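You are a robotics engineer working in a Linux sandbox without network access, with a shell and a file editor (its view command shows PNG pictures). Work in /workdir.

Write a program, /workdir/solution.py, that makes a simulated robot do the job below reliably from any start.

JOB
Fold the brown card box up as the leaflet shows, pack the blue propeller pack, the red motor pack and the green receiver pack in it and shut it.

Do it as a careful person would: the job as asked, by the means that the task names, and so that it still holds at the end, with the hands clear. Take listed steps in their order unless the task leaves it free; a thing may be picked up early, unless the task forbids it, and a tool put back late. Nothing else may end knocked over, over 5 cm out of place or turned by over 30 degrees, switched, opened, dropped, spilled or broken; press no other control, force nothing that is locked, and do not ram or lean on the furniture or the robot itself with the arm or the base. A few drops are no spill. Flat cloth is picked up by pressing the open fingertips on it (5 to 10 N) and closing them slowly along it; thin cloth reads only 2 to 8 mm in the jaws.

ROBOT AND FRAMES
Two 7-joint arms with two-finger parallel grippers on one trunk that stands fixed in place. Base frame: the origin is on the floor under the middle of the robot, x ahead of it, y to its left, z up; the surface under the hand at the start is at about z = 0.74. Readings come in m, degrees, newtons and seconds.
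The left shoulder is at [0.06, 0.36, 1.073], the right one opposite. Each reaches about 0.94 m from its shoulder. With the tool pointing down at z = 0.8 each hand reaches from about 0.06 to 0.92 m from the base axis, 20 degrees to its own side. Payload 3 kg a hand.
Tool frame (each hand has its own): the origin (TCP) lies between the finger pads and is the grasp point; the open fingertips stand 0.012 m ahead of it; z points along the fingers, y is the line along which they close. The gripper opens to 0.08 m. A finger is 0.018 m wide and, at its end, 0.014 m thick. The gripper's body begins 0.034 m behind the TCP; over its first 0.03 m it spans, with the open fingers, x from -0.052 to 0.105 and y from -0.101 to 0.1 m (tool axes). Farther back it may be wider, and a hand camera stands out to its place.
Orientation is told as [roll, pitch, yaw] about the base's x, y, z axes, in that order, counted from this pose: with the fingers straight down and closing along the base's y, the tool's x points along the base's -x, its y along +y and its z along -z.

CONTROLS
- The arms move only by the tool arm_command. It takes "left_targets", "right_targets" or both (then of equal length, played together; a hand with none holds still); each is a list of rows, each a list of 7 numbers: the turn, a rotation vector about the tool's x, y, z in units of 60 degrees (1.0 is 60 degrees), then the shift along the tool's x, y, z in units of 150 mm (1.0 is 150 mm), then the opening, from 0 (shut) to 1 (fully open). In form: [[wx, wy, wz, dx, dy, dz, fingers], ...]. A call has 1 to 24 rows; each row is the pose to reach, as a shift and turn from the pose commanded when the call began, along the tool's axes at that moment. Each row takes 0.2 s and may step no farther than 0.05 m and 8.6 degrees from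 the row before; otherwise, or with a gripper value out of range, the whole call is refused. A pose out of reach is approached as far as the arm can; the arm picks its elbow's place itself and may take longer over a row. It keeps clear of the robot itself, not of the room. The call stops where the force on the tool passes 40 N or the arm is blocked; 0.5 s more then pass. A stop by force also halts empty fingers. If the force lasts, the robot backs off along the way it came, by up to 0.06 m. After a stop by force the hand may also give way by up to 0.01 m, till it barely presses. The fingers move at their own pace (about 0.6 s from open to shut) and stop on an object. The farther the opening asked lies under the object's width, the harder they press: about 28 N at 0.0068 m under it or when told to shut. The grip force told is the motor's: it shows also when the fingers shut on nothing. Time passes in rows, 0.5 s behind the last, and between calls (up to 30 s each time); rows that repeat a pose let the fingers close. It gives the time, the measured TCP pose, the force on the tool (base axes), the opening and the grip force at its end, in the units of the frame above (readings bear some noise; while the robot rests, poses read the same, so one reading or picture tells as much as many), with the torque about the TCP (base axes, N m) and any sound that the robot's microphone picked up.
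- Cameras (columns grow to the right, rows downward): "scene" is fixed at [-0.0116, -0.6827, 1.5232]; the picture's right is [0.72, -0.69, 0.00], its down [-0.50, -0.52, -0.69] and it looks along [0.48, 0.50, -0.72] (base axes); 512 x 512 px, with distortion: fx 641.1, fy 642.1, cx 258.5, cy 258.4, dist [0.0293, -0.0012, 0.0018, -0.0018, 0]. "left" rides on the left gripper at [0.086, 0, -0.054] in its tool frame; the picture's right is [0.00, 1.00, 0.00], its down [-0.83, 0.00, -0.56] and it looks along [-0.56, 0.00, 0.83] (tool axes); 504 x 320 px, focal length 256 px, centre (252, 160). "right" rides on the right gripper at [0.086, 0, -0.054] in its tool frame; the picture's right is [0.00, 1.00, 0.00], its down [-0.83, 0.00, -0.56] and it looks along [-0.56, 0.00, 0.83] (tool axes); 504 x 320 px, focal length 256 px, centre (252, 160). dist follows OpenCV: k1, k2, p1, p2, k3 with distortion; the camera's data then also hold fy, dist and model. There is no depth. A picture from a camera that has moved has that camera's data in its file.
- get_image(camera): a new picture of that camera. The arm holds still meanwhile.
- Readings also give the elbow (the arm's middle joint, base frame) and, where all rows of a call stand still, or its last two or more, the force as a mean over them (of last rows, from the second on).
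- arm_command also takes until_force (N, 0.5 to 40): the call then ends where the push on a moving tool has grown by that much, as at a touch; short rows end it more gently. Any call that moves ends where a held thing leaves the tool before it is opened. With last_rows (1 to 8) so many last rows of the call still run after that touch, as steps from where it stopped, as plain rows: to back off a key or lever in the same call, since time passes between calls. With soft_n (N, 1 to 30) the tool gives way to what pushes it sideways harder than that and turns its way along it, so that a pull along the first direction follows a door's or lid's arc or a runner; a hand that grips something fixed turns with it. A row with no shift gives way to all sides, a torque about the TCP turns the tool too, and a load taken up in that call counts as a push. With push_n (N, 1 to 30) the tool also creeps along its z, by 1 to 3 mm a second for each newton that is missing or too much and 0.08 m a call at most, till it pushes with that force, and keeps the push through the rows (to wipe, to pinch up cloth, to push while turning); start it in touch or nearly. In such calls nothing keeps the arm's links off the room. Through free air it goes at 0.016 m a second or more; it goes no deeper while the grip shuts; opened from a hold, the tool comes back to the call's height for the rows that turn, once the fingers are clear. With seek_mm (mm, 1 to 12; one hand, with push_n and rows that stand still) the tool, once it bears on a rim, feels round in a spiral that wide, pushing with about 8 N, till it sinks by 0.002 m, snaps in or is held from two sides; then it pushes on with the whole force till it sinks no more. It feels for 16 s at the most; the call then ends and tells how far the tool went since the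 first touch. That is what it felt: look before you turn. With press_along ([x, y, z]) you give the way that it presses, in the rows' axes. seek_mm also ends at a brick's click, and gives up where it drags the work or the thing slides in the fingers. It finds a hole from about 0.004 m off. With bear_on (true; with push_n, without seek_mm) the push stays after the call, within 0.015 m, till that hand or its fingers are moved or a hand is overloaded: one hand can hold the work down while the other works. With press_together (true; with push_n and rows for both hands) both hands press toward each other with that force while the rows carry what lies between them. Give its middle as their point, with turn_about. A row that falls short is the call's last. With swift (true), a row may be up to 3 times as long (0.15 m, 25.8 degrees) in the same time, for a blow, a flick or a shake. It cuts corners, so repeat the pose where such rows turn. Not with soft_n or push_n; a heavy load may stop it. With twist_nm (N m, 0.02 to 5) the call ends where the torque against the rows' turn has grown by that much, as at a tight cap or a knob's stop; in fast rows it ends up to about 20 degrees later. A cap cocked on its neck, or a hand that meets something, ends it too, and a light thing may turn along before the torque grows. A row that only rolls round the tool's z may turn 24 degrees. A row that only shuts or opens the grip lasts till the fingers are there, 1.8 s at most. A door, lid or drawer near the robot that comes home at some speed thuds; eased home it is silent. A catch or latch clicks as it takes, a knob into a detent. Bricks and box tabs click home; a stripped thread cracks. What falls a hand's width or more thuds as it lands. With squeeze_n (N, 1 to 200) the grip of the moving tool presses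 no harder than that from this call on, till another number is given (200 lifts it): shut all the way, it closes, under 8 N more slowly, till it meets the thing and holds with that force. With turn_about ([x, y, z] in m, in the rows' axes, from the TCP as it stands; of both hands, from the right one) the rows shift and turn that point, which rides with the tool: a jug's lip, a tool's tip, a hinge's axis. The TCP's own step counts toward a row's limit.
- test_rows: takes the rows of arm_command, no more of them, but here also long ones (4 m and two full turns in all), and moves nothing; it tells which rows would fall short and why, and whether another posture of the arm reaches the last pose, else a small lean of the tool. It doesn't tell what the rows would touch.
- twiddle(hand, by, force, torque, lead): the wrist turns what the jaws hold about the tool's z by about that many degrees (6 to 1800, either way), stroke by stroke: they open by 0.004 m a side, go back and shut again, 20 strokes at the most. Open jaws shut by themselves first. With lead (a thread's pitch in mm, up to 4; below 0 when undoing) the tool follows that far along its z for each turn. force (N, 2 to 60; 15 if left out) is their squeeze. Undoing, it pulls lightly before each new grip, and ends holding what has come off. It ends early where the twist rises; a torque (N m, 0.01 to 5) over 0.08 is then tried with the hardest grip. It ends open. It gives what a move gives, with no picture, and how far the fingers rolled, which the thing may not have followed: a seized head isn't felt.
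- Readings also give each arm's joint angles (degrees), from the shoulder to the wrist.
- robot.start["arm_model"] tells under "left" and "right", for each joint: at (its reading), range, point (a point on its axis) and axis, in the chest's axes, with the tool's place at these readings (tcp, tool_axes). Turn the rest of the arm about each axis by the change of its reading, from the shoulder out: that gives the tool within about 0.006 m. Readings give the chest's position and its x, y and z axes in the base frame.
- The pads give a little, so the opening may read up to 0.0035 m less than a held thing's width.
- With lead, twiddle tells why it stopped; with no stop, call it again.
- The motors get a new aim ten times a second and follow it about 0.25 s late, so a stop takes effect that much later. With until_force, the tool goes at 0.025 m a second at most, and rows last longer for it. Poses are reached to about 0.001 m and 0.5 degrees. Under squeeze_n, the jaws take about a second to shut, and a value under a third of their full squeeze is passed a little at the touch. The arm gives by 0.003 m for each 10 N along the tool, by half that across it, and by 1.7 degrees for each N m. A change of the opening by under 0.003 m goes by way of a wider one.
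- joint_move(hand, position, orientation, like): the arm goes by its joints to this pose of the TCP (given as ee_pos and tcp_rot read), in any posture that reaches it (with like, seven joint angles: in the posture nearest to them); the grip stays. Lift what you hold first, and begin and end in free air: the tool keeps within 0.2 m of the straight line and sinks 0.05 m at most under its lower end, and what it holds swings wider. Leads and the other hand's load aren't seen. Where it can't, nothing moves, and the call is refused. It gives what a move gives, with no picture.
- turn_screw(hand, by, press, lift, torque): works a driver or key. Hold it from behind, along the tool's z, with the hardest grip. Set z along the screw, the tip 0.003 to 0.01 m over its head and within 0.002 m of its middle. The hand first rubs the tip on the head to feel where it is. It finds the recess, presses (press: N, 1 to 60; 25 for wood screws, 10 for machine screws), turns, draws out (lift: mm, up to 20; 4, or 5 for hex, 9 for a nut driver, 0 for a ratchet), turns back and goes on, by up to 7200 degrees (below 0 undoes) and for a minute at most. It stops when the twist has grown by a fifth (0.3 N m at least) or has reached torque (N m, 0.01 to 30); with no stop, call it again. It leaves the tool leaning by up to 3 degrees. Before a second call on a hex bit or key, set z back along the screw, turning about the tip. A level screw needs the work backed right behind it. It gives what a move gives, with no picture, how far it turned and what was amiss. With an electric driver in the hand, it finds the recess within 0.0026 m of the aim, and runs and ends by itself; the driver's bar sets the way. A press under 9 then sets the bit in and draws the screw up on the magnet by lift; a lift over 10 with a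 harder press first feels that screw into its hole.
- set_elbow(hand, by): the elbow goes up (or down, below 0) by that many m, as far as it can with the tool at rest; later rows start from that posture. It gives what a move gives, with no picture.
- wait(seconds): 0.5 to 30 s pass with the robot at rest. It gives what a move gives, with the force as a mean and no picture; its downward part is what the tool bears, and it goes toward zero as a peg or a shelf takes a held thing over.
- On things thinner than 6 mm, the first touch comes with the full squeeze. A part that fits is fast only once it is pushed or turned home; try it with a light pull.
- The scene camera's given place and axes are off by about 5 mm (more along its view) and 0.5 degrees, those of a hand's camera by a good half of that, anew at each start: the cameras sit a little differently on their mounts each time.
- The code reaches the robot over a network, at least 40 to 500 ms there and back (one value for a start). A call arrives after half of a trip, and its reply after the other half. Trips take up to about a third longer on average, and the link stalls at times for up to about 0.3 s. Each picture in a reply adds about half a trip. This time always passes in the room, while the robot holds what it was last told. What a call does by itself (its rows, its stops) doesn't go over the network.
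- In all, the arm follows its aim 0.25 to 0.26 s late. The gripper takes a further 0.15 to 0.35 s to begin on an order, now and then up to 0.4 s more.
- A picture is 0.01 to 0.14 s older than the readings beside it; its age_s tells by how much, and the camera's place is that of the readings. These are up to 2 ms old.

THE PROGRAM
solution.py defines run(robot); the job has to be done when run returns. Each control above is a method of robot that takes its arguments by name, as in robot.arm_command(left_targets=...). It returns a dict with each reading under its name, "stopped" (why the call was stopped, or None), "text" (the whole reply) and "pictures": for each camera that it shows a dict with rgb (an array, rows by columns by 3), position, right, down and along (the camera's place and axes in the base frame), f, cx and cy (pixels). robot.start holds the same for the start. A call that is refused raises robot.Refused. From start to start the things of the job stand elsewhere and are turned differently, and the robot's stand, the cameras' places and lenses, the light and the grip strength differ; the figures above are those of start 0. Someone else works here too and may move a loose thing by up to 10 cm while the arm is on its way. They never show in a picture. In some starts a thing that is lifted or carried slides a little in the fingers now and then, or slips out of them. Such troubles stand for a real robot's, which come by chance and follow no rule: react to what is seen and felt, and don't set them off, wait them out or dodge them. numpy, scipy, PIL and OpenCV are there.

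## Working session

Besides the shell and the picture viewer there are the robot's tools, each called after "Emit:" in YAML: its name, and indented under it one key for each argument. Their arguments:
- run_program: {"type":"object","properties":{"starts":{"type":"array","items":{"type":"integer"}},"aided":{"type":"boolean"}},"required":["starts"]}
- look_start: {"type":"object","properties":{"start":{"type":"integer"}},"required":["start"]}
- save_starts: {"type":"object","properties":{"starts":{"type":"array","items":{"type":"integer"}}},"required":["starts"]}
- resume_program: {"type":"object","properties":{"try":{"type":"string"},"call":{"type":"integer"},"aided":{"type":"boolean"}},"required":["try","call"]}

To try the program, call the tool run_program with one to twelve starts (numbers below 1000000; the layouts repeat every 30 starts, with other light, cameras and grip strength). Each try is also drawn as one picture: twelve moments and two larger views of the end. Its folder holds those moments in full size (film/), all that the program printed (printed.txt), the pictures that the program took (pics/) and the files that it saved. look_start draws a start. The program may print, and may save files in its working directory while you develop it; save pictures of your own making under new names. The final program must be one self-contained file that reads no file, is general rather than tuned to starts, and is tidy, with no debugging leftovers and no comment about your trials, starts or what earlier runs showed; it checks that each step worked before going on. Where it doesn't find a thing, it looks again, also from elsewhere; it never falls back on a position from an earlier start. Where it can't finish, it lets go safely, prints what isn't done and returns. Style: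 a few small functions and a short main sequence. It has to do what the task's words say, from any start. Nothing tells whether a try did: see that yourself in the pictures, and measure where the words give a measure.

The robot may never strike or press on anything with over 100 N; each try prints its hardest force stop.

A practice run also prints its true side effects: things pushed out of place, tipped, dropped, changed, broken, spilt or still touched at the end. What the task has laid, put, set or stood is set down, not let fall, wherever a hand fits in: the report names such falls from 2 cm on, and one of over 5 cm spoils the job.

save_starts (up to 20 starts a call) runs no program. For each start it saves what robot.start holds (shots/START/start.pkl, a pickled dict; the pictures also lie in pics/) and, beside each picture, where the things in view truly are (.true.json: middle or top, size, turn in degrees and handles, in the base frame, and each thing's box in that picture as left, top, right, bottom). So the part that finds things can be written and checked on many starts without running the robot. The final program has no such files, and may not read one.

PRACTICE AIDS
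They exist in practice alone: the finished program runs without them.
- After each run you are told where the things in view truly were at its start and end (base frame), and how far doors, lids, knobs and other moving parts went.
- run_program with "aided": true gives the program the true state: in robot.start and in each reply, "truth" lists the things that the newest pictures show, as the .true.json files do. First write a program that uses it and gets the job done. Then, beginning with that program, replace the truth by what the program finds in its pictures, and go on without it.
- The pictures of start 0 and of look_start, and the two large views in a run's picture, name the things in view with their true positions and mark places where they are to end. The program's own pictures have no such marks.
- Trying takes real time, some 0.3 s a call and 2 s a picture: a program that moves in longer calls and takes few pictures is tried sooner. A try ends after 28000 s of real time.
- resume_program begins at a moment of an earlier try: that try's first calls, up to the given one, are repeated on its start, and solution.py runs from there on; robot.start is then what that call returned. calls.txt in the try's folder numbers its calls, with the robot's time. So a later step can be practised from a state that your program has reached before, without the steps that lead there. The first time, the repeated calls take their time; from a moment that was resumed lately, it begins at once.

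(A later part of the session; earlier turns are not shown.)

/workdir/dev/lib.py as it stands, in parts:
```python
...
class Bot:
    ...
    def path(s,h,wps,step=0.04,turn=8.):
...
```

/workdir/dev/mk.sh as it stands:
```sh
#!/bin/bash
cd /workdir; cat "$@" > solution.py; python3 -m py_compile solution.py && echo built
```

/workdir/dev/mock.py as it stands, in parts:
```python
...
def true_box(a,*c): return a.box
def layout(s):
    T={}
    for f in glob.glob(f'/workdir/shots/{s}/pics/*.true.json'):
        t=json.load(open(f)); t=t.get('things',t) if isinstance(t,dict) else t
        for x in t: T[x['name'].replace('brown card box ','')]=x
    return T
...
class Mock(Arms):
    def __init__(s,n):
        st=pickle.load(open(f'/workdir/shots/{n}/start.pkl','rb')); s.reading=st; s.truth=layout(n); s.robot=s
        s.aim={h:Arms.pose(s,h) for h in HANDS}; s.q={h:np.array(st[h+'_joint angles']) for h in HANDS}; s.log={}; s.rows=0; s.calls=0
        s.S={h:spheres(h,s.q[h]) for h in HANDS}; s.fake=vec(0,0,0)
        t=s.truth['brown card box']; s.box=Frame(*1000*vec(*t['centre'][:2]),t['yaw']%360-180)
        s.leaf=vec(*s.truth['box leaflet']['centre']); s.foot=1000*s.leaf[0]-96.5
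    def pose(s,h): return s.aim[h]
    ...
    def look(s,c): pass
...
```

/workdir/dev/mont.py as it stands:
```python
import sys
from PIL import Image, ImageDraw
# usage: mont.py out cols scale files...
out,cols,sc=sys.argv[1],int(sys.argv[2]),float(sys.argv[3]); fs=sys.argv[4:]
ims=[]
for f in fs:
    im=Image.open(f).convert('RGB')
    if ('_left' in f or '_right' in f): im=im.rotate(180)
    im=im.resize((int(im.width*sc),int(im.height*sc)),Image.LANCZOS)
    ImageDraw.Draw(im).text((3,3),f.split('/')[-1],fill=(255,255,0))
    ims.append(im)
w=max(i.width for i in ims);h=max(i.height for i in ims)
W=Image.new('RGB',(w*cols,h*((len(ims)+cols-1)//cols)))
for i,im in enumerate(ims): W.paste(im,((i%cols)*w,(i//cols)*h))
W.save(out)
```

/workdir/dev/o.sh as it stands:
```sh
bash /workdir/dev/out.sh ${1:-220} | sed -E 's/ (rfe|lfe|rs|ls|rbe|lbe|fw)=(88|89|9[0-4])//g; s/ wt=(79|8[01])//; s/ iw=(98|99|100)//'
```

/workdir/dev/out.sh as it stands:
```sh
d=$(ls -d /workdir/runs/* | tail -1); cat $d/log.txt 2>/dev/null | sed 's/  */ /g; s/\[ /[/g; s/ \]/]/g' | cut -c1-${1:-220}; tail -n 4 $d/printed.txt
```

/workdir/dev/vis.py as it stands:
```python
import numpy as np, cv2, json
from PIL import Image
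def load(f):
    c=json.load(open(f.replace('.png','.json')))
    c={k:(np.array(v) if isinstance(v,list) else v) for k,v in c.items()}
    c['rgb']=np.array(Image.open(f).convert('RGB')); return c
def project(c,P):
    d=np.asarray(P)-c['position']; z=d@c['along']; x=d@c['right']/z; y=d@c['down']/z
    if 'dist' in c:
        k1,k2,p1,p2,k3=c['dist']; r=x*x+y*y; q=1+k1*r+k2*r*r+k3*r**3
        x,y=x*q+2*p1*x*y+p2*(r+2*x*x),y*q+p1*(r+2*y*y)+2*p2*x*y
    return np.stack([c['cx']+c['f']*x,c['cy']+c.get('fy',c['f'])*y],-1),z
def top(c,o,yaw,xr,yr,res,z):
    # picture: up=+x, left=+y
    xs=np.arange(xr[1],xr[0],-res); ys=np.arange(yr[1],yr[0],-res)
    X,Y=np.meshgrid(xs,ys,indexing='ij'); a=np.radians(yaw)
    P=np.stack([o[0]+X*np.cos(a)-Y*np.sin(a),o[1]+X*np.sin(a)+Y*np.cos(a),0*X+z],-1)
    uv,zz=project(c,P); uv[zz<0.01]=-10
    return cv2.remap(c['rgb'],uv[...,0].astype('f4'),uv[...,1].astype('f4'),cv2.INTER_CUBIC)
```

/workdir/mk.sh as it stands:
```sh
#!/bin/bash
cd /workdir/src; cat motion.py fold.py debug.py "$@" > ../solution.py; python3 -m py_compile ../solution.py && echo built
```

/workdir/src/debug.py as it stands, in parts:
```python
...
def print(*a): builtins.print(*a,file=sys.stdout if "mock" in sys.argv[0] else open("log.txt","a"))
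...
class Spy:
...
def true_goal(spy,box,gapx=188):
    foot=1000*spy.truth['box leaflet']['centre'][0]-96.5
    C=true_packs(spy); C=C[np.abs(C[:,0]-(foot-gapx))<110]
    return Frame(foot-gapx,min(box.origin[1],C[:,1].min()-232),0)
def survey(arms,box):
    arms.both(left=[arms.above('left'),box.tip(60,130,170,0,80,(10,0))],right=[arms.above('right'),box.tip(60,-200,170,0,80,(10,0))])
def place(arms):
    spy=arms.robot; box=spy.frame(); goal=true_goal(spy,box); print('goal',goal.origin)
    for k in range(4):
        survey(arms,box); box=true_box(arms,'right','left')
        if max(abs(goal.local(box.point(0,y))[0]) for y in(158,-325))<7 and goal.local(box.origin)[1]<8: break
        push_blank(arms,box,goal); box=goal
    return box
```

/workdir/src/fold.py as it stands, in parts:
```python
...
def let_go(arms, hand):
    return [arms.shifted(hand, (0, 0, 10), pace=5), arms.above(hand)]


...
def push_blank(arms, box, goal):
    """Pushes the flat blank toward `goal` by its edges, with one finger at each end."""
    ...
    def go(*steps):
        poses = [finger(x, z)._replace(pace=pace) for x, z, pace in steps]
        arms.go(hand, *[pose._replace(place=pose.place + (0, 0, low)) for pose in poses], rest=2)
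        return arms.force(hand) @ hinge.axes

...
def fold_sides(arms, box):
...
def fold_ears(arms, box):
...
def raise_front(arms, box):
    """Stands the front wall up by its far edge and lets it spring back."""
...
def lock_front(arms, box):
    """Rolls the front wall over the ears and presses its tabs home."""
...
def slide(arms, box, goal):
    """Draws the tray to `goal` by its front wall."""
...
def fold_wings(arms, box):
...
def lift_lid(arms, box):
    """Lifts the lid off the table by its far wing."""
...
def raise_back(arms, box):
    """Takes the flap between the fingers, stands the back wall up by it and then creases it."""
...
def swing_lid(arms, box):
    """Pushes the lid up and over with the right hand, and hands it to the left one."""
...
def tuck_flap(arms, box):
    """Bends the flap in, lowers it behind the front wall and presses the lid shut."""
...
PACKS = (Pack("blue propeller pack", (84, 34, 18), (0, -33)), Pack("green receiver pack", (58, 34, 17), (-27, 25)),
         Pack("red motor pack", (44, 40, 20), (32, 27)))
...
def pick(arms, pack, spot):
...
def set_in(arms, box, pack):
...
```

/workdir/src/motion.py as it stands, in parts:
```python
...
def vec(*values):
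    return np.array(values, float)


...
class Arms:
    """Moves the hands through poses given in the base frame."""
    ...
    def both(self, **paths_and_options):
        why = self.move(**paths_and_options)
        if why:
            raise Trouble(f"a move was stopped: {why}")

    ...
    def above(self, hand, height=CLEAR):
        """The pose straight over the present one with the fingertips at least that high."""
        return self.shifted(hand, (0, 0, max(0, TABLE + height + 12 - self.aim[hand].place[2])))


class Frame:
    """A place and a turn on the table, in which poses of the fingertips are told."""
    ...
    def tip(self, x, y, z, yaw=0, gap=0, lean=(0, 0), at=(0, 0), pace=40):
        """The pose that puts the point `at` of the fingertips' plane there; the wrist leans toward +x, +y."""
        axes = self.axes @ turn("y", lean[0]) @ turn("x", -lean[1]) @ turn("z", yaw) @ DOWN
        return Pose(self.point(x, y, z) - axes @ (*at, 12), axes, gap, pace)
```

```bash
cd /workdir; bash dev/o.sh
```

```text
[1] true_box:522 look right lf=49 llw=90 rlw=90 bw=33
[2] true_box:522 look left lf=49 llw=90 rlw=90 bw=33
frame [429.8 -43.2 740.] -1.4
[3] run:546 L[1.7 76.4 82.3] g80.1/0 F[0 -1 0] R[40.7 -349.8 190.7] g64.4/0 F[0 0 -1] b[0 0 0]0 lf=49 llw=90 rlw=90 bw=33 
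[4] pick:459 L[-43.9 171.2 9.7] g55.6/0 F[1 1 0] b[0 0 0]0 lf=49 llw=90 rlw=90 bw=33 
[5] pick:461 L[-43.9 171.2 9.7] g32.4/34 F[0 0 0] b[0 0 0]0 lf=49 llw=90 rlw=90 bw=33 
[6] pick:462 L[-43.5 171.5 75.7] g32.4/34 F[1 0 0] b[0 0 0]0 lf=49 llw=90 rlw=90 bw=33 
[7] run:549 look left lf=49 llw=90 bw=33
[8] set_in:469 L[-0.3 -30.5 75.5] g32.4/34 F[0 0 1] b[0 0 0]0 lf=49 llw=90 bw=33 
[9] set_in:470 L[-0.3 -34. 13.4] g32.4/34 F[0 -1 0] b[0 0 0]0 lf=49 llw=90 bw=33 
[10] set_in:471 L[-0.8 -35.3 14.6] g40.5/0 F[0 1 0] b[0 0 0]0 lf=49 llw=90 bw=33 
[11] set_in:472 L[1.4 -31.7 74.] g40.5/0 F[0 0 0] b[0 0 0]0 lf=49 llw=90 bw=33 
[12] true_box:522 look left lf=49 llw=90 bw=33
frame [429.8 -43.4 740.] -1.3
[-1. -35.6 12.] -0.7252432977137744
[13] pick:459 L[143.4 218.1 11.8] g56.4/0 F[0 1 0] b[0 0 0]0 lf=49 llw=90 bw=33 
[14] pick:461 L[143.4 218.2 11.8] g32.2/33 F[0 0 0] b[0 0 0]0 lf=49 llw=90 bw=33 
[15] pick:462 L[143. 218.5 76.7] g32.2/34 F[0 0 -1] b[0 0 0]0 lf=49 llw=90 bw=33 
[16] run:549 look left lf=49 llw=90 bw=33
[17] set_in:469 L[-28.4 23.8 74.4] g32.2/34 F[0 -1 0] b[0 0 0]0 lf=49 llw=90 bw=33 
[18] set_in:470 L[-26.2 26.3 14.7] g32.2/34 F[0 0 2] b[0 0 0]0 lf=49 llw=90 bw=33 
[19] set_in:471 L[-26.2 26.3 14.7] g41.2/0 F[0 0 1] b[0 0 0]0 lf=49 llw=90 bw=33 
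[20] set_in:472 L[-27.7 25.7 75.] g41.2/0 F[0 1 0] b[0 0 0]0 lf=49 llw=90 bw=33 
[21] true_box:522 look left lf=49 llw=90 bw=33
frame [429.8 -43.4 740.] -1.3
[-25.4 25.8 11.] 0.2747567022862256
[22] pick:459 L[117.7 137.7 10.] g62.2/0 F[0 0 -1] b[0 0 0]0 lf=49 llw=90 bw=33 
[23] pick:461 L[117.7 137.7 10.] g39.3/34 F[0 0 0] b[0 0 0]0 lf=49 llw=90 bw=33 
[24] pick:462 L[118.7 136.8 76.1] g39.3/34 F[0 0 0] b[0 0 0]0 lf=49 llw=90 bw=33 
[25] run:549 look left lf=49 llw=90 bw=33
[26] set_in:469 L[30.8 27.7 75.5] g39.3/34 F[1 0 0] b[0 0 0]0 lf=49 llw=90 bw=33 
[27] set_in:470 L[31.5 26.7 12.9] g39.3/34 F[-1 1 4] b[0 0 0]0 lf=49 llw=90 bw=33 
[28] set_in:471 L[31.6 27. 11.9] g46.8/0 F[1 1 0] b[0 0 0]0 lf=49 llw=90 bw=33 
[29] set_in:472 L[31.3 28.1 74.6] g46.8/0 F[0 0 0] b[0 0 0]0 lf=49 llw=90 bw=33 
[30] true_box:522 look left lf=49 llw=90 bw=33
frame [429.8 -43.4 740.] -1.3
[32.6 27.1 13.] 0.2747567022862256
[31] run:551 L[-0.2 89. 111.5] g80.2/0 F[0 0 -1] b[0 0 0]0 lf=49 llw=90 bw=33 
[32] hold:163 L[0.3 89.4 111.3] g80.2/0 F[0 0 0] b[0 0 0]0 lf=49 llw=90 bw=33 
[33] hold:164 L[0.8 77.7 60.1] g80.2/0 F[-1 0 18] b[0 0 0]0 lf=49 llw=90 bw=33 
[34] swing_lid:419 lF[-1 1 17] R[1.9 -277.1 77.7] g64.4/0 F[-1 0 0] b[0 0 0]0 lf=49 llw=90 bw=33 
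[35] swing_lid:420 lF[-1 0 17] R[-1.1 -64.8 196.3] g64.3/0 F[0 0 0] b[0 0 0]0 lf=49 llw=90 l=10 bw=91 
[36] swing_lid:421 lF[-1 1 17] R[1.6 11.6 156.] g64.3/0 F[-1 -1 0] b[0 0 0]0 lf=49 llw=90 l=44 bw=91 
[37] swing_lid:422 L[1.1 170. 149.9] g30.4/0 F[1 1 0] b[0 10 0]0 lf=49 llw=90 l=41 bw=91 
[38] swing_lid:424 R[-1.3 41. 118.2] g64.3/0 F[0 0 1] b[0 14 0]0 lf=48 llw=90 l=61 bw=91 
[39] true_box:522 look left lf=48 llw=90 l=61 rlw=90 bw=91
[40] true_box:522 look right lf=48 l=61 rlw=90
frame [429.7 -28.9 740.] -1.6
[41] swing_lid:426 L[0.7 72.4 125.7] g30.4/0 F[0 0 1] b[0 0 0]1 lf=52 l=63 rlw=90 
[42] swing_lid:429 R[-2.2 -94.8 43.3] g64.4/0 F[0 0 0] b[-1 1 0]-0 lf=57 l=62 rlw=90 
[43] run:552 look left lf=57 l=62 rlw=90 bw=90
[44] run:552 look right lf=57 l=62 rlw=90 bw=90
[45] tuck_flap:438 L[0.7 52.5 106.3] g28.5/3 F[0 3 2] rF[0 -3 0] b[-1 1 0]-0 lf=110 l=65 rlw=90 bw=90 
[46] tuck_flap:439 L[0.2 61.2 76.7] g30.1/2 F[0 2 1] b[-1 1 0]-0 lf=108 l=77 rlw=90 bw=90 
[47] tuck_flap:440 L[1. 77.7 80.4] g60.3/0 F[0 0 0] b[0 9 0]-0 lf=92 l=80 rlw=90 bw=86 
[48] tuck_flap:441 L[0.4 79.8 61.9] g60.3/0 F[0 0 0] b[0 9 0]-0 lf=90 l=88 rlw=90 bw=87 
[49] tuck_flap:442 L[0.3 81. 47.1] g60.3/0 F[0 0 0] b[0 9 0]-0 lf=86 l=94 rlw=90 bw=88 
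[50] tuck_flap:443 R[-1.2 -109.5 43.4] g64.4/0 F[0 0 0] b[0 9 0]-0 lf=86 l=94 rlw=90 bw=88 
[51] tuck_flap:444 L[0.4 78.7 72.7] g60.3/0 F[0 0 0] b[0 9 0]-0 lf=86 l=94 rlw=90 bw=88 
[52] tuck_flap:445 L[1.4 78.1 150.] g60.3/0 F[1 1 0] R[-1.1 -108.8 148.8] g64.4/0 F[1 1 0] b[0 9 0]-0 lf=86 l=94 rlw=90 bw=88 
[53] run:554 look left lf=86 l=94 rlw=90 bw=88
[54] run:554 look right lf=86 l=94 rlw=90 bw=88
[55] run:554 look scene lf=86 l=94 rlw=90 bw=88
```

```bash
cd /workdir; ls runs/085_start5/pics; cd runs/085_start5/pics; python3 /workdir/dev/mont.py /tmp/a.png 3 1.0 $(ls *_left.png *_right.png | sort | tail -14) $(ls *scene.png | tail -1)
```

```text
228_scene.json
228_scene.png
229_right.json
229_right.png
230_left.json
230_left.png
235_left.json
235_left.png
240_left.json
240_left.png
245_left.json
245_left.png
250_left.json
250_left.png
254_left.json
254_left.png
260_left.json
260_left.png
270_left.json
270_left.png
271_right.json
271_right.png
274_left.json
274_left.png
275_right.json
275_right.png
285_left.json
285_left.png
286_right.json
286_right.png
287_scene.json
287_scene.png
```

View /tmp/a.png

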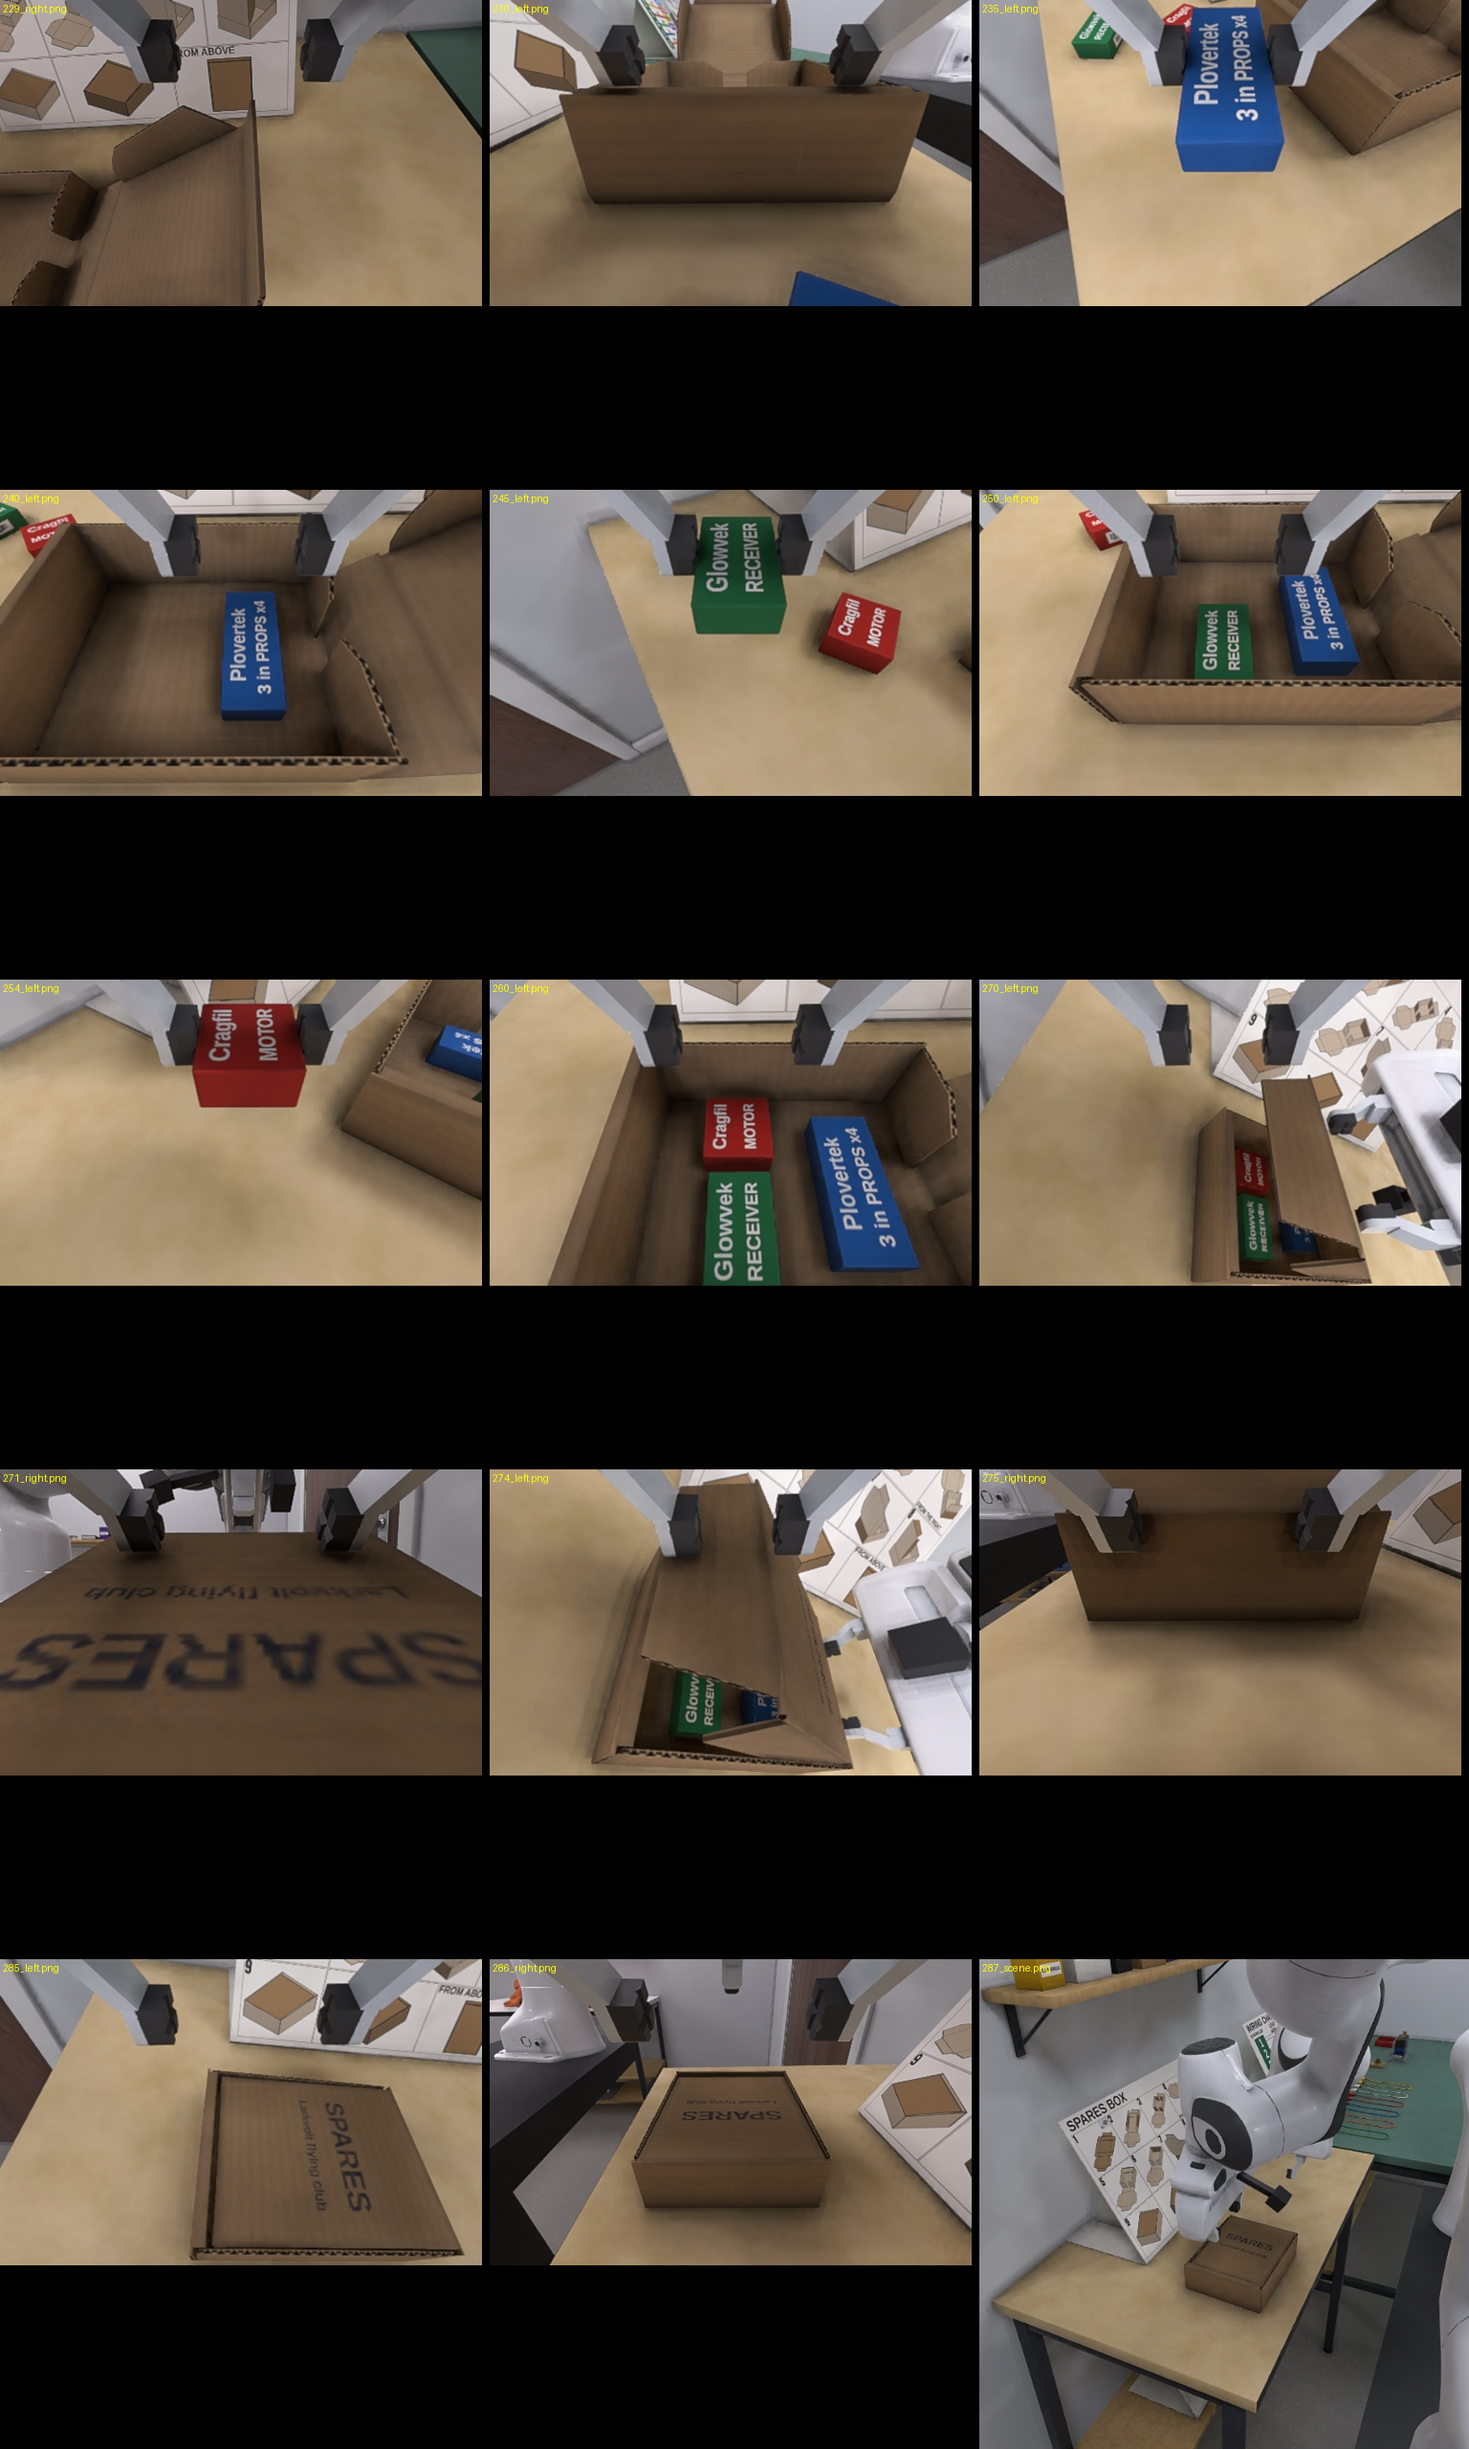

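```bash
cd /workdir; ls pics | head -30; ls /tmp/*.png | head -40; ls runs | head -20; grep -l -i leaflet dev/*.py
```

```text
m.png
r0.png
s0.png
/tmp/a.png
/tmp/m.png
003_start0
004_start0
005_start0
006_start0
007_start0
008_start0
009_start0
010_start0
011_start0
012_start0
013_start0
014_start0
015_start0
016_start0
017_start0
018_start0
019_start0
020_start0
021_start0
022_start0
dev/lay.py
dev/lib.py
dev/mock.py
```

```bash
cd /workdir; ls runs/003_start0/pics runs/004_start0/pics | head -50; python3 dev/mont.py /tmp/a.png 1 1.0 pics/m.png; python3 -c "
from PIL import Image
for f in ['pics/m.png','pics/r0.png','pics/s0.png','/tmp/m.png']: print(f,Image.open(f).size)"
```

```text
pics/m.png (1600, 800)
pics/r0.png (1512, 960)
pics/s0.png (1536, 1536)
/tmp/m.png (1512, 960)ls: cannot access 'runs/003_start0/pics': No such file or directory
ls: cannot access 'runs/004_start0/pics': No such file or directory
```

```bash
cd /workdir; cat > /tmp/leaf.py <<'E'
import sys,glob,json; sys.path.insert(0,'/workdir/dev')
from vis import *
best=[]
for f in glob.glob('/workdir/shots/*/pics/000_*.png'):
    t=json.load(open(f.replace('.png','.true.json')))['things']
    L=[x for x in t if x['name']=='box leaflet']
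    if L:
        b=L[0]['box']; best.append(((b[2]-b[0])*(b[3]-b[1]),f,L[0]['centre'],b))
best.sort(reverse=True)
out=[]
for a,f,c,b in [x for x in best if 'scene' in x[1]][:2]+[x for x in best if 'scene' not in x[1]][:2]:
    print(a,f,b); cam=load(f); c=np.array(c)
    u,v=np.meshgrid(np.arange(0.23,-0.23,-0.0006),np.arange(0.17,-0.17,-0.0006))
    P=np.stack([c[0]-0.015+v*0.5,c[1]+u,c[2]+v*0.866],-1); uv,z=project(cam,P)
    out.append(cv2.remap(cam['rgb'],uv[...,0].astype('f4'),uv[...,1].astype('f4'),cv2.INTER_CUBIC))
Image.fromarray(np.vstack([np.hstack(out[:2]),np.hstack(out[2:])])).save('/tmp/a.png')
E
python3 /tmp/leaf.py
```

```text
84645 /workdir/shots/2/pics/000_scene.png [234, 40, 519, 337]
79566 /workdir/shots/20/pics/000_scene.png [251, 45, 518, 343]
137088 /workdir/shots/20/pics/000_right.png [0, 48, 504, 320]
128725 /workdir/shots/16/pics/000_right.png [29, 49, 504, 320]
```

View /tmp/a.png

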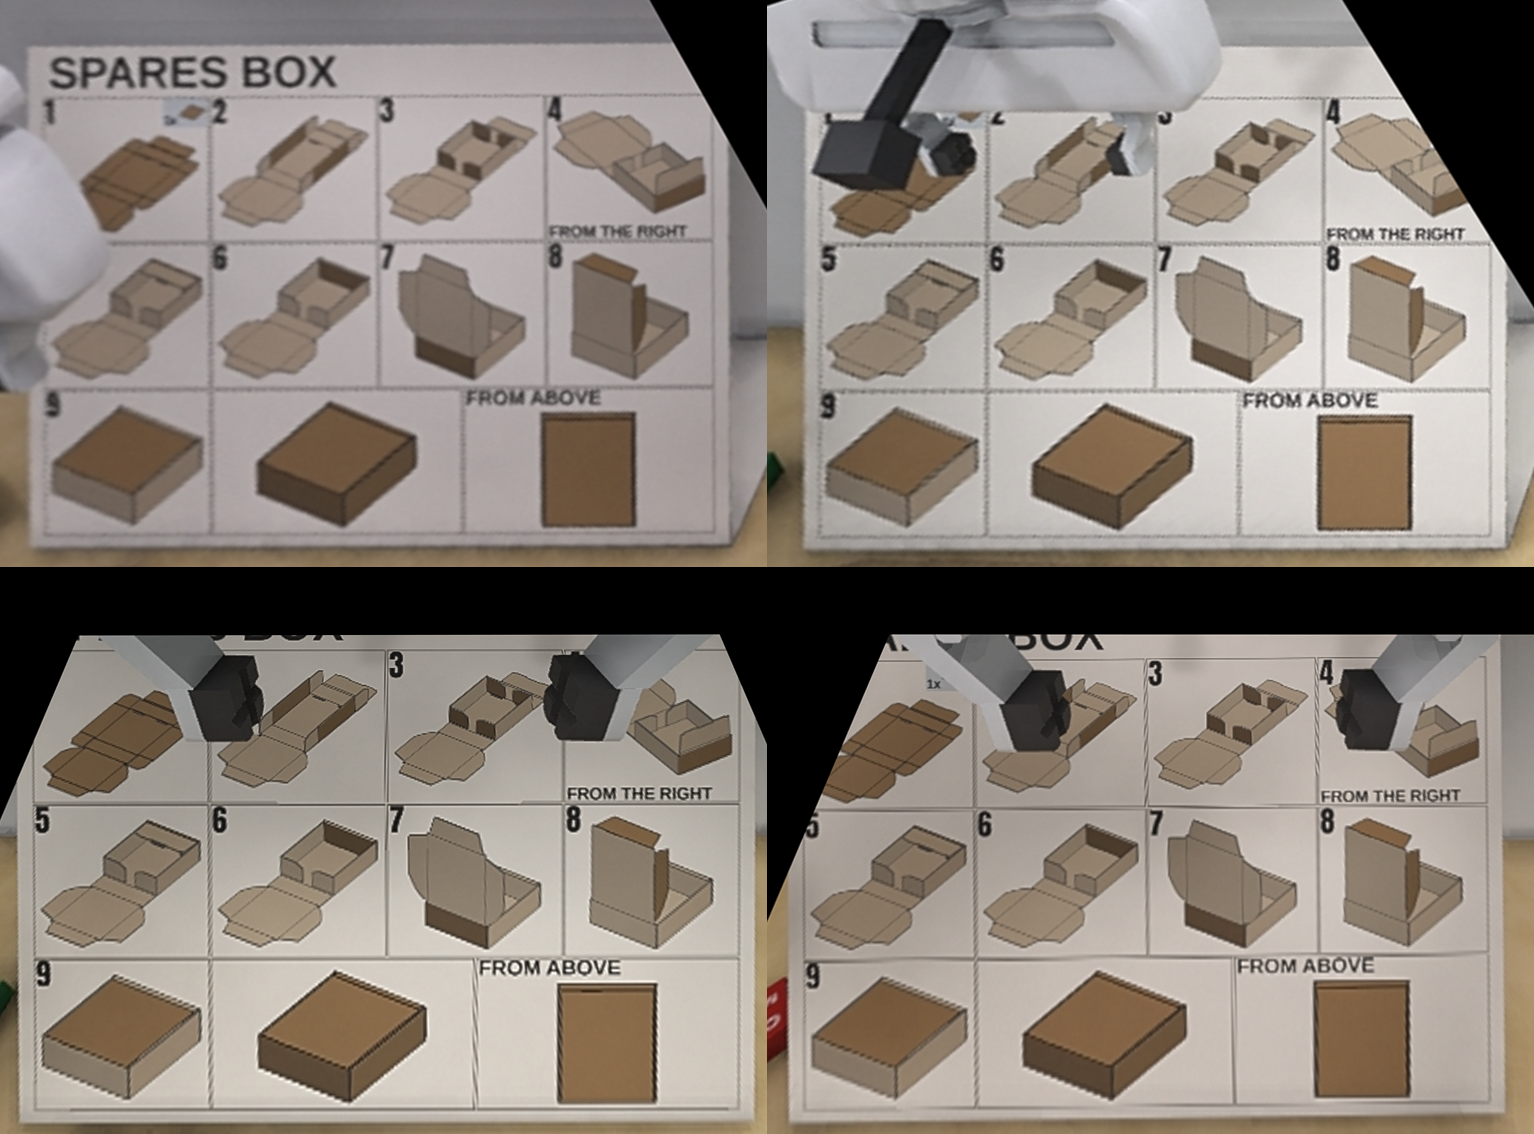

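```bash
cd /workdir; cat src/t2.py src/t3.py; for r in 063 068 069 074; do echo == $r; sed -n '/^def run/,/^def dry/p' runs/${r}_start5/solution.py; done; cat dev/kin.py | head -80
```

```text
def run(robot):
    arms=Arms(Spy(robot))
    box = true_box(arms, "left", "right")
    fold_wings(arms,box); box = true_box(arms, "right","left")
    raise_back(arms,box)
    arms.look('left'); arms.look('right'); arms.look('scene')
def dry(arms):
    box=true_goal(arms,arms.box); survey(arms,box); arms.log.clear()
    global true_box; true_box=lambda *a: box
    fold_sides(arms,box)
    arms.both(left=[box.tip(0,83,90)],right=[box.tip(0,-81,90,90,26,(0,-12))])
    box=slide(arms,box,Frame(box.origin[0],box.origin[1]+100,0)); arms.box=box
    fold_wings(arms,box); raise_back(arms,box)
def dry(arms):
    box=arms.box; box=true_goal(arms,box,168)
    def home():
        arms.tag=' home'; arms.both(left=[arms.above('left'),box.tip(0,150,100)],right=[arms.above('right'),box.tip(60,-150,100)])
    home()
    for name,L,R in (('A',dict(x=-140,y=0),dict(x=140,y=0)),
                     ('A-in',dict(x=-115,y=0,z=35),dict(x=115,y=0,z=35)),
                     ('A+60',dict(x=-140,y=60),dict(x=140,y=60)),
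                     ('A0',dict(x=140,y=60),dict(x=-140,y=60)),
                     ('B',dict(x=-45,y=20,gap=80),dict(x=120,y=-20)),
                     ('B+',dict(x=-60,y=60,gap=80),dict(x=120,y=0)),
                     ('C',dict(x=120,y=70),dict(x=-45,y=20,gap=80)),
                     ('C2',dict(x=120,y=75),dict(x=-45,y=-10,gap=80,lean=(0,0))),
                     ):
        L.setdefault('z',1); R.setdefault('z',1)
        arms.tag=' '+name
        arms.both(left=[box.tip(**L,pace=500)],right=[box.tip(**R,pace=500)])
        for k in list(arms.log):
            if k.endswith(' '+name): del arms.log[k]
        arms.both(left=[box.tip(**L)],right=[box.tip(**R)])
        home()
== 063
def run(robot):
    arms=Arms(Spy(robot)); box = true_box(arms, "left", "right")
    arms.aim['left']=box.tip(0,177,3+3.3-9,-90,80,(0,22))
    raise_front(arms,box)
    box=true_box(arms,'left','scene')
    lock_front(arms,box)
    arms.look('left'); arms.look('scene')
def dry(arms):
== 068
def run(robot):
    arms=Arms(Spy(robot)); box = true_box(arms, "left", "right")
    arms.aim['left']=arms.aim['left']._replace(gap=0)
    lock_front(arms,box)
    arms.look('left'); arms.look('scene')
== 069
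def run(robot):
    arms=Arms(Spy(robot)); box = true_box(arms, "left", "right")
    box=slide(arms,box,Frame(box.origin[0],box.origin[1]+100,0))
    box = true_box(arms, "left", "right")
    fold_wings(arms,box); box = true_box(arms, "right","left")
    raise_back(arms,box)
    arms.look('left'); arms.look('right'); arms.look('scene')
def dry(arms):
== 074
def run(robot):
    arms=Arms(Spy(robot))
    box = true_box(arms, "left", "right")
    fold_wings(arms,box); box = true_box(arms, "right","left")
    raise_back(arms,box)
    arms.look('left'); arms.look('right'); arms.look('scene')
def dry(arms):
import numpy as np, pickle
from scipy.spatial.transform import Rotation as Rot
M=pickle.load(open('/workdir/shots/0/start.pkl','rb'))['arm_model']
CH=np.array([0,0,1.073])
def fk(h,q):
    m=M[h]; R=np.eye(3); t=np.zeros(3); P=[];A=[]
    for i in range(7):
        p=R@np.array(m['point'][i])+t; a=R@np.array(m['axis'][i]); a/=np.linalg.norm(a); P.append(p+CH);A.append(a)
        Q=Rot.from_rotvec(a*np.radians(q[i]-m['at'][i])).as_matrix(); R=Q@R; t=Q@(t-p)+p
    return R@np.array(m['tcp'])+t+CH, R@np.array(m['tool_axes']).T, np.array(P), np.array(A)
def ik(h,p,R,q0=None,it=60):
    m=M[h]; q=np.array(m['at'] if q0 is None else q0,float); lo,hi=np.array(m['range']).T
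    for _ in range(it):
        x,Q,P,A=fk(h,q)
        e=np.r_[p-x,0.3*Rot.from_matrix(R@Q.T).as_rotvec()]
        J=np.vstack([np.cross(A,x-P).T,0.3*A.T]); Ji=J.T@np.linalg.inv(J@J.T+1e-4*np.eye(6))
        n=np.zeros(7); n[2]=-np.radians(q[2]-10)*0.2; n[4]=-np.radians(q[4])*0.1
        d=Ji@e+(np.eye(7)-Ji@J)@n; d*=min(1,0.3/max(abs(d).max(),1e-9))
        q=np.clip(q+np.degrees(d),lo,hi)
        if np.linalg.norm(e)<2e-4 and abs(d).max()<2e-3: break
    return q,np.linalg.norm(e)
def spheres(h,q,g=1.):
    x,R,P,A=fk(h,q); S=[]
    def add(n,pts,r): S.extend((n,p,r) for p in pts)
    L=lambda a,b,n: np.linspace(a,b,n)
    T=lambda *v: x+R@np.array(v)/1000
    for z in(-46,-70,-90):
        for xx in(-18,18): add('hand',L(T(xx,-90,z),T(xx,90,z),9),0.013)
    add('cam',[T(86,0,-56)],0.02); add('cam',L(T(30,0,-90),T(80,0,-62),4),0.008)
    add('plug',[T(-38,0,-95),T(-38,0,-70)],0.017)
    for s in(-1,1):
        add('finger',L(T(0,s*(7+40*g),4),T(0,s*(16+40*g),-30),4),0.009)
    add('l7',L(T(0,0,-115),T(0,0,-255),6),0.046); add('l7',[T(0,-60,-128),T(0,60,-128)],0.028)
    W=P[5]; a=A[5]*(-1 if h=='left' else 1)
    add('l6',L(W,T(0,0,-207),3),0.05); add('l6',L(W,W+a*0.08,3),0.05)
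    E=P[3]; u=(W-E)/np.linalg.norm(W-E); u=A[4]*np.sign(A[4]@u)
    add('l5',L(W+a*0.095,W+a*0.07-u*0.16,5),0.04); add('l5',L(W-u*0.17,W-u*0.36,5),0.06)
    add('elbow',L(E-A[3]*0.06,E+A[3]*0.06,3),0.06)
    return S
def clear(Sa,Sb):
    a=np.array([s[1] for s in Sa]);b=np.array([s[1] for s in Sb])
    d=np.linalg.norm(a[:,None]-b[None],axis=2)-np.array([s[2] for s in Sa])[:,None]-np.array([s[2] for s in Sb])[None]
    i,j=np.unravel_index(d.argmin(),d.shape); return round(d.min()*1000),Sa[i][0],Sb[j][0]
```

```bash
cd /workdir; cat > src/t5.py <<'E'
def whole(arms,box):
    fold_sides(arms,box)
    arms.go('left',arms.above('left')); box=true_box(arms,'left')
    fold_ears(arms,box); box = true_box(arms, "left", "right")
    raise_front(arms,box); box=true_box(arms,'left')
    lock_front(arms,box); box = true_box(arms, "left", "right")
    box=slide(arms,box,Frame(box.origin[0],box.origin[1]+100,0)); arms.box=box
    box = true_box(arms, "left", "right")
    fold_wings(arms,box); box = true_box(arms, "right","left")
    lift_lid(arms,box); box = true_box(arms, "right","left")
    raise_back(arms,box); box = true_box(arms, "right","left")
    arms.both(left=let_go(arms,'left'),right=[box.tip(40,-350,190,45,64,(0,-25))])
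    for pack in PACKS:
        t=arms.robot.truth[pack.name]; spot=Frame(*1000*vec(*t['centre'][:2]),t['yaw'])
        pick(arms,pack,spot); set_in(arms,box,pack); box=true_box(arms,'left')
    arms.go('left',box.tip(0,60,110,-45,80,(0,15)),box.tip(0,90,110,-90,80,(0,30)))
    box=swing_lid(arms,box)
    tuck_flap(arms,box)
    arms.look('left'); arms.look('right')
def run(robot):
    arms=Arms(Spy(robot))
    whole(arms,place(arms))
def dry(arms):
    box=arms.box; goal=true_goal(arms,box)
    survey(arms,box); push_blank(arms,box,goal); box=goal; survey(arms,box); arms.box=box
    Frame.fold={'back wall':25,'lid':0,'lid flap':25}
    class C:
        def __get__(s,o,t): return 2
        def __set__(s,o,v): pass
    type(arms).clicks=C()
    whole(arms,box)
E
export OMP_NUM_THREADS=1; time python3 dev/mock.py t5.py 2 5 10 23 2>&1 | tail -40; ./mk.sh t5.py
```

```text
rows 1671 calls 171
survey                             arms 84@2:hand-hand joint 14@23:r4 leaf 100@2:lplug shelf 8@10:rl6 BAD[10] table 63@2:r
push_blank                         arms 84@2:l5-l7 joint 17@23:r4 leaf 8@2:lhand BAD[2] shelf 33@2:ll7 table 34@2:r
whole/fold_sides                   arms 28@2:l6-l5 BAD[2, 23, 5] joint -6@2:l7 BAD[2, 23] leaf 16@2:lhand shelf 33@2:rl7 table 3@2:l BAD[2, 5, 10, 23]
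whole                              arms 74@2:l7-l6 joint 7@10:r4 leaf 123@2:lhand shelf 134@2:rl7 table 51@2:l
whole/fold_ears                    arms 50@5:hand-l6 joint 4@10:r4 leaf 23@2:rhand shelf 81@2:ll7 table 4@2:r
whole/raise_front                  arms 20@10:hand-l6 BAD[10] joint 2@10:r4 BAD[10] leaf 90@2:rhand shelf 120@2:rl6 table 9@2:l
whole/lock_front                   arms 2@23:l6-l5 BAD[23, 5, 2, 10] joint 1@10:r4 BAD[10] leaf 116@2:rhand shelf 185@2:rl7 table 54@2:l
whole/slide                        arms 45@5:l7-l5 joint 7@10:r4 leaf 73@2:rhand shelf 70@2:rl7 table 76@2:l
whole/fold_wings                   arms 18@2:l6-l6 BAD[2, 23, 5] joint 4@23:r4 leaf 24@2:rhand shelf 54@2:rl7 table 3@2:l BAD[2, 5, 10, 23]
whole/lift_lid                     arms 35@2:l5-l7 joint 3@23:r4 BAD[23] leaf 46@2:rhand shelf 116@10:rl6 table 27@2:r
whole/raise_back                   arms -14@2:l6-hand BAD[2] joint 4@10:r4 leaf 116@2:rhand shelf 115@2:rl7 table 82@2:r
whole/pick                         arms 201@2:hand-hand joint -3@23:l4 BAD[23] leaf -24@10:lhand BAD[10, 2] shelf 61@2:ll7 table 56@2:l
whole/set_in                       arms 180@2:l7-hand joint 3@23:l4 BAD[23] leaf -2@2:lhand BAD[2] shelf 61@2:ll7 table 58@2:l
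whole/swing_lid                    arms 12@2:hand-plug BAD[2, 5, 10, 23] joint 4@10:r4 leaf 110@2:rhand shelf 134@10:rl5 table 4@2:r
whole/tuck_flap                    arms 31@2:l6-l5 joint 3@10:r4 BAD[10] leaf 116@2:rhand shelf 156@2:rl7 table 44@2:r
built
real	0m14.062s
user	0m23.914s
sys	0m0.262s
```

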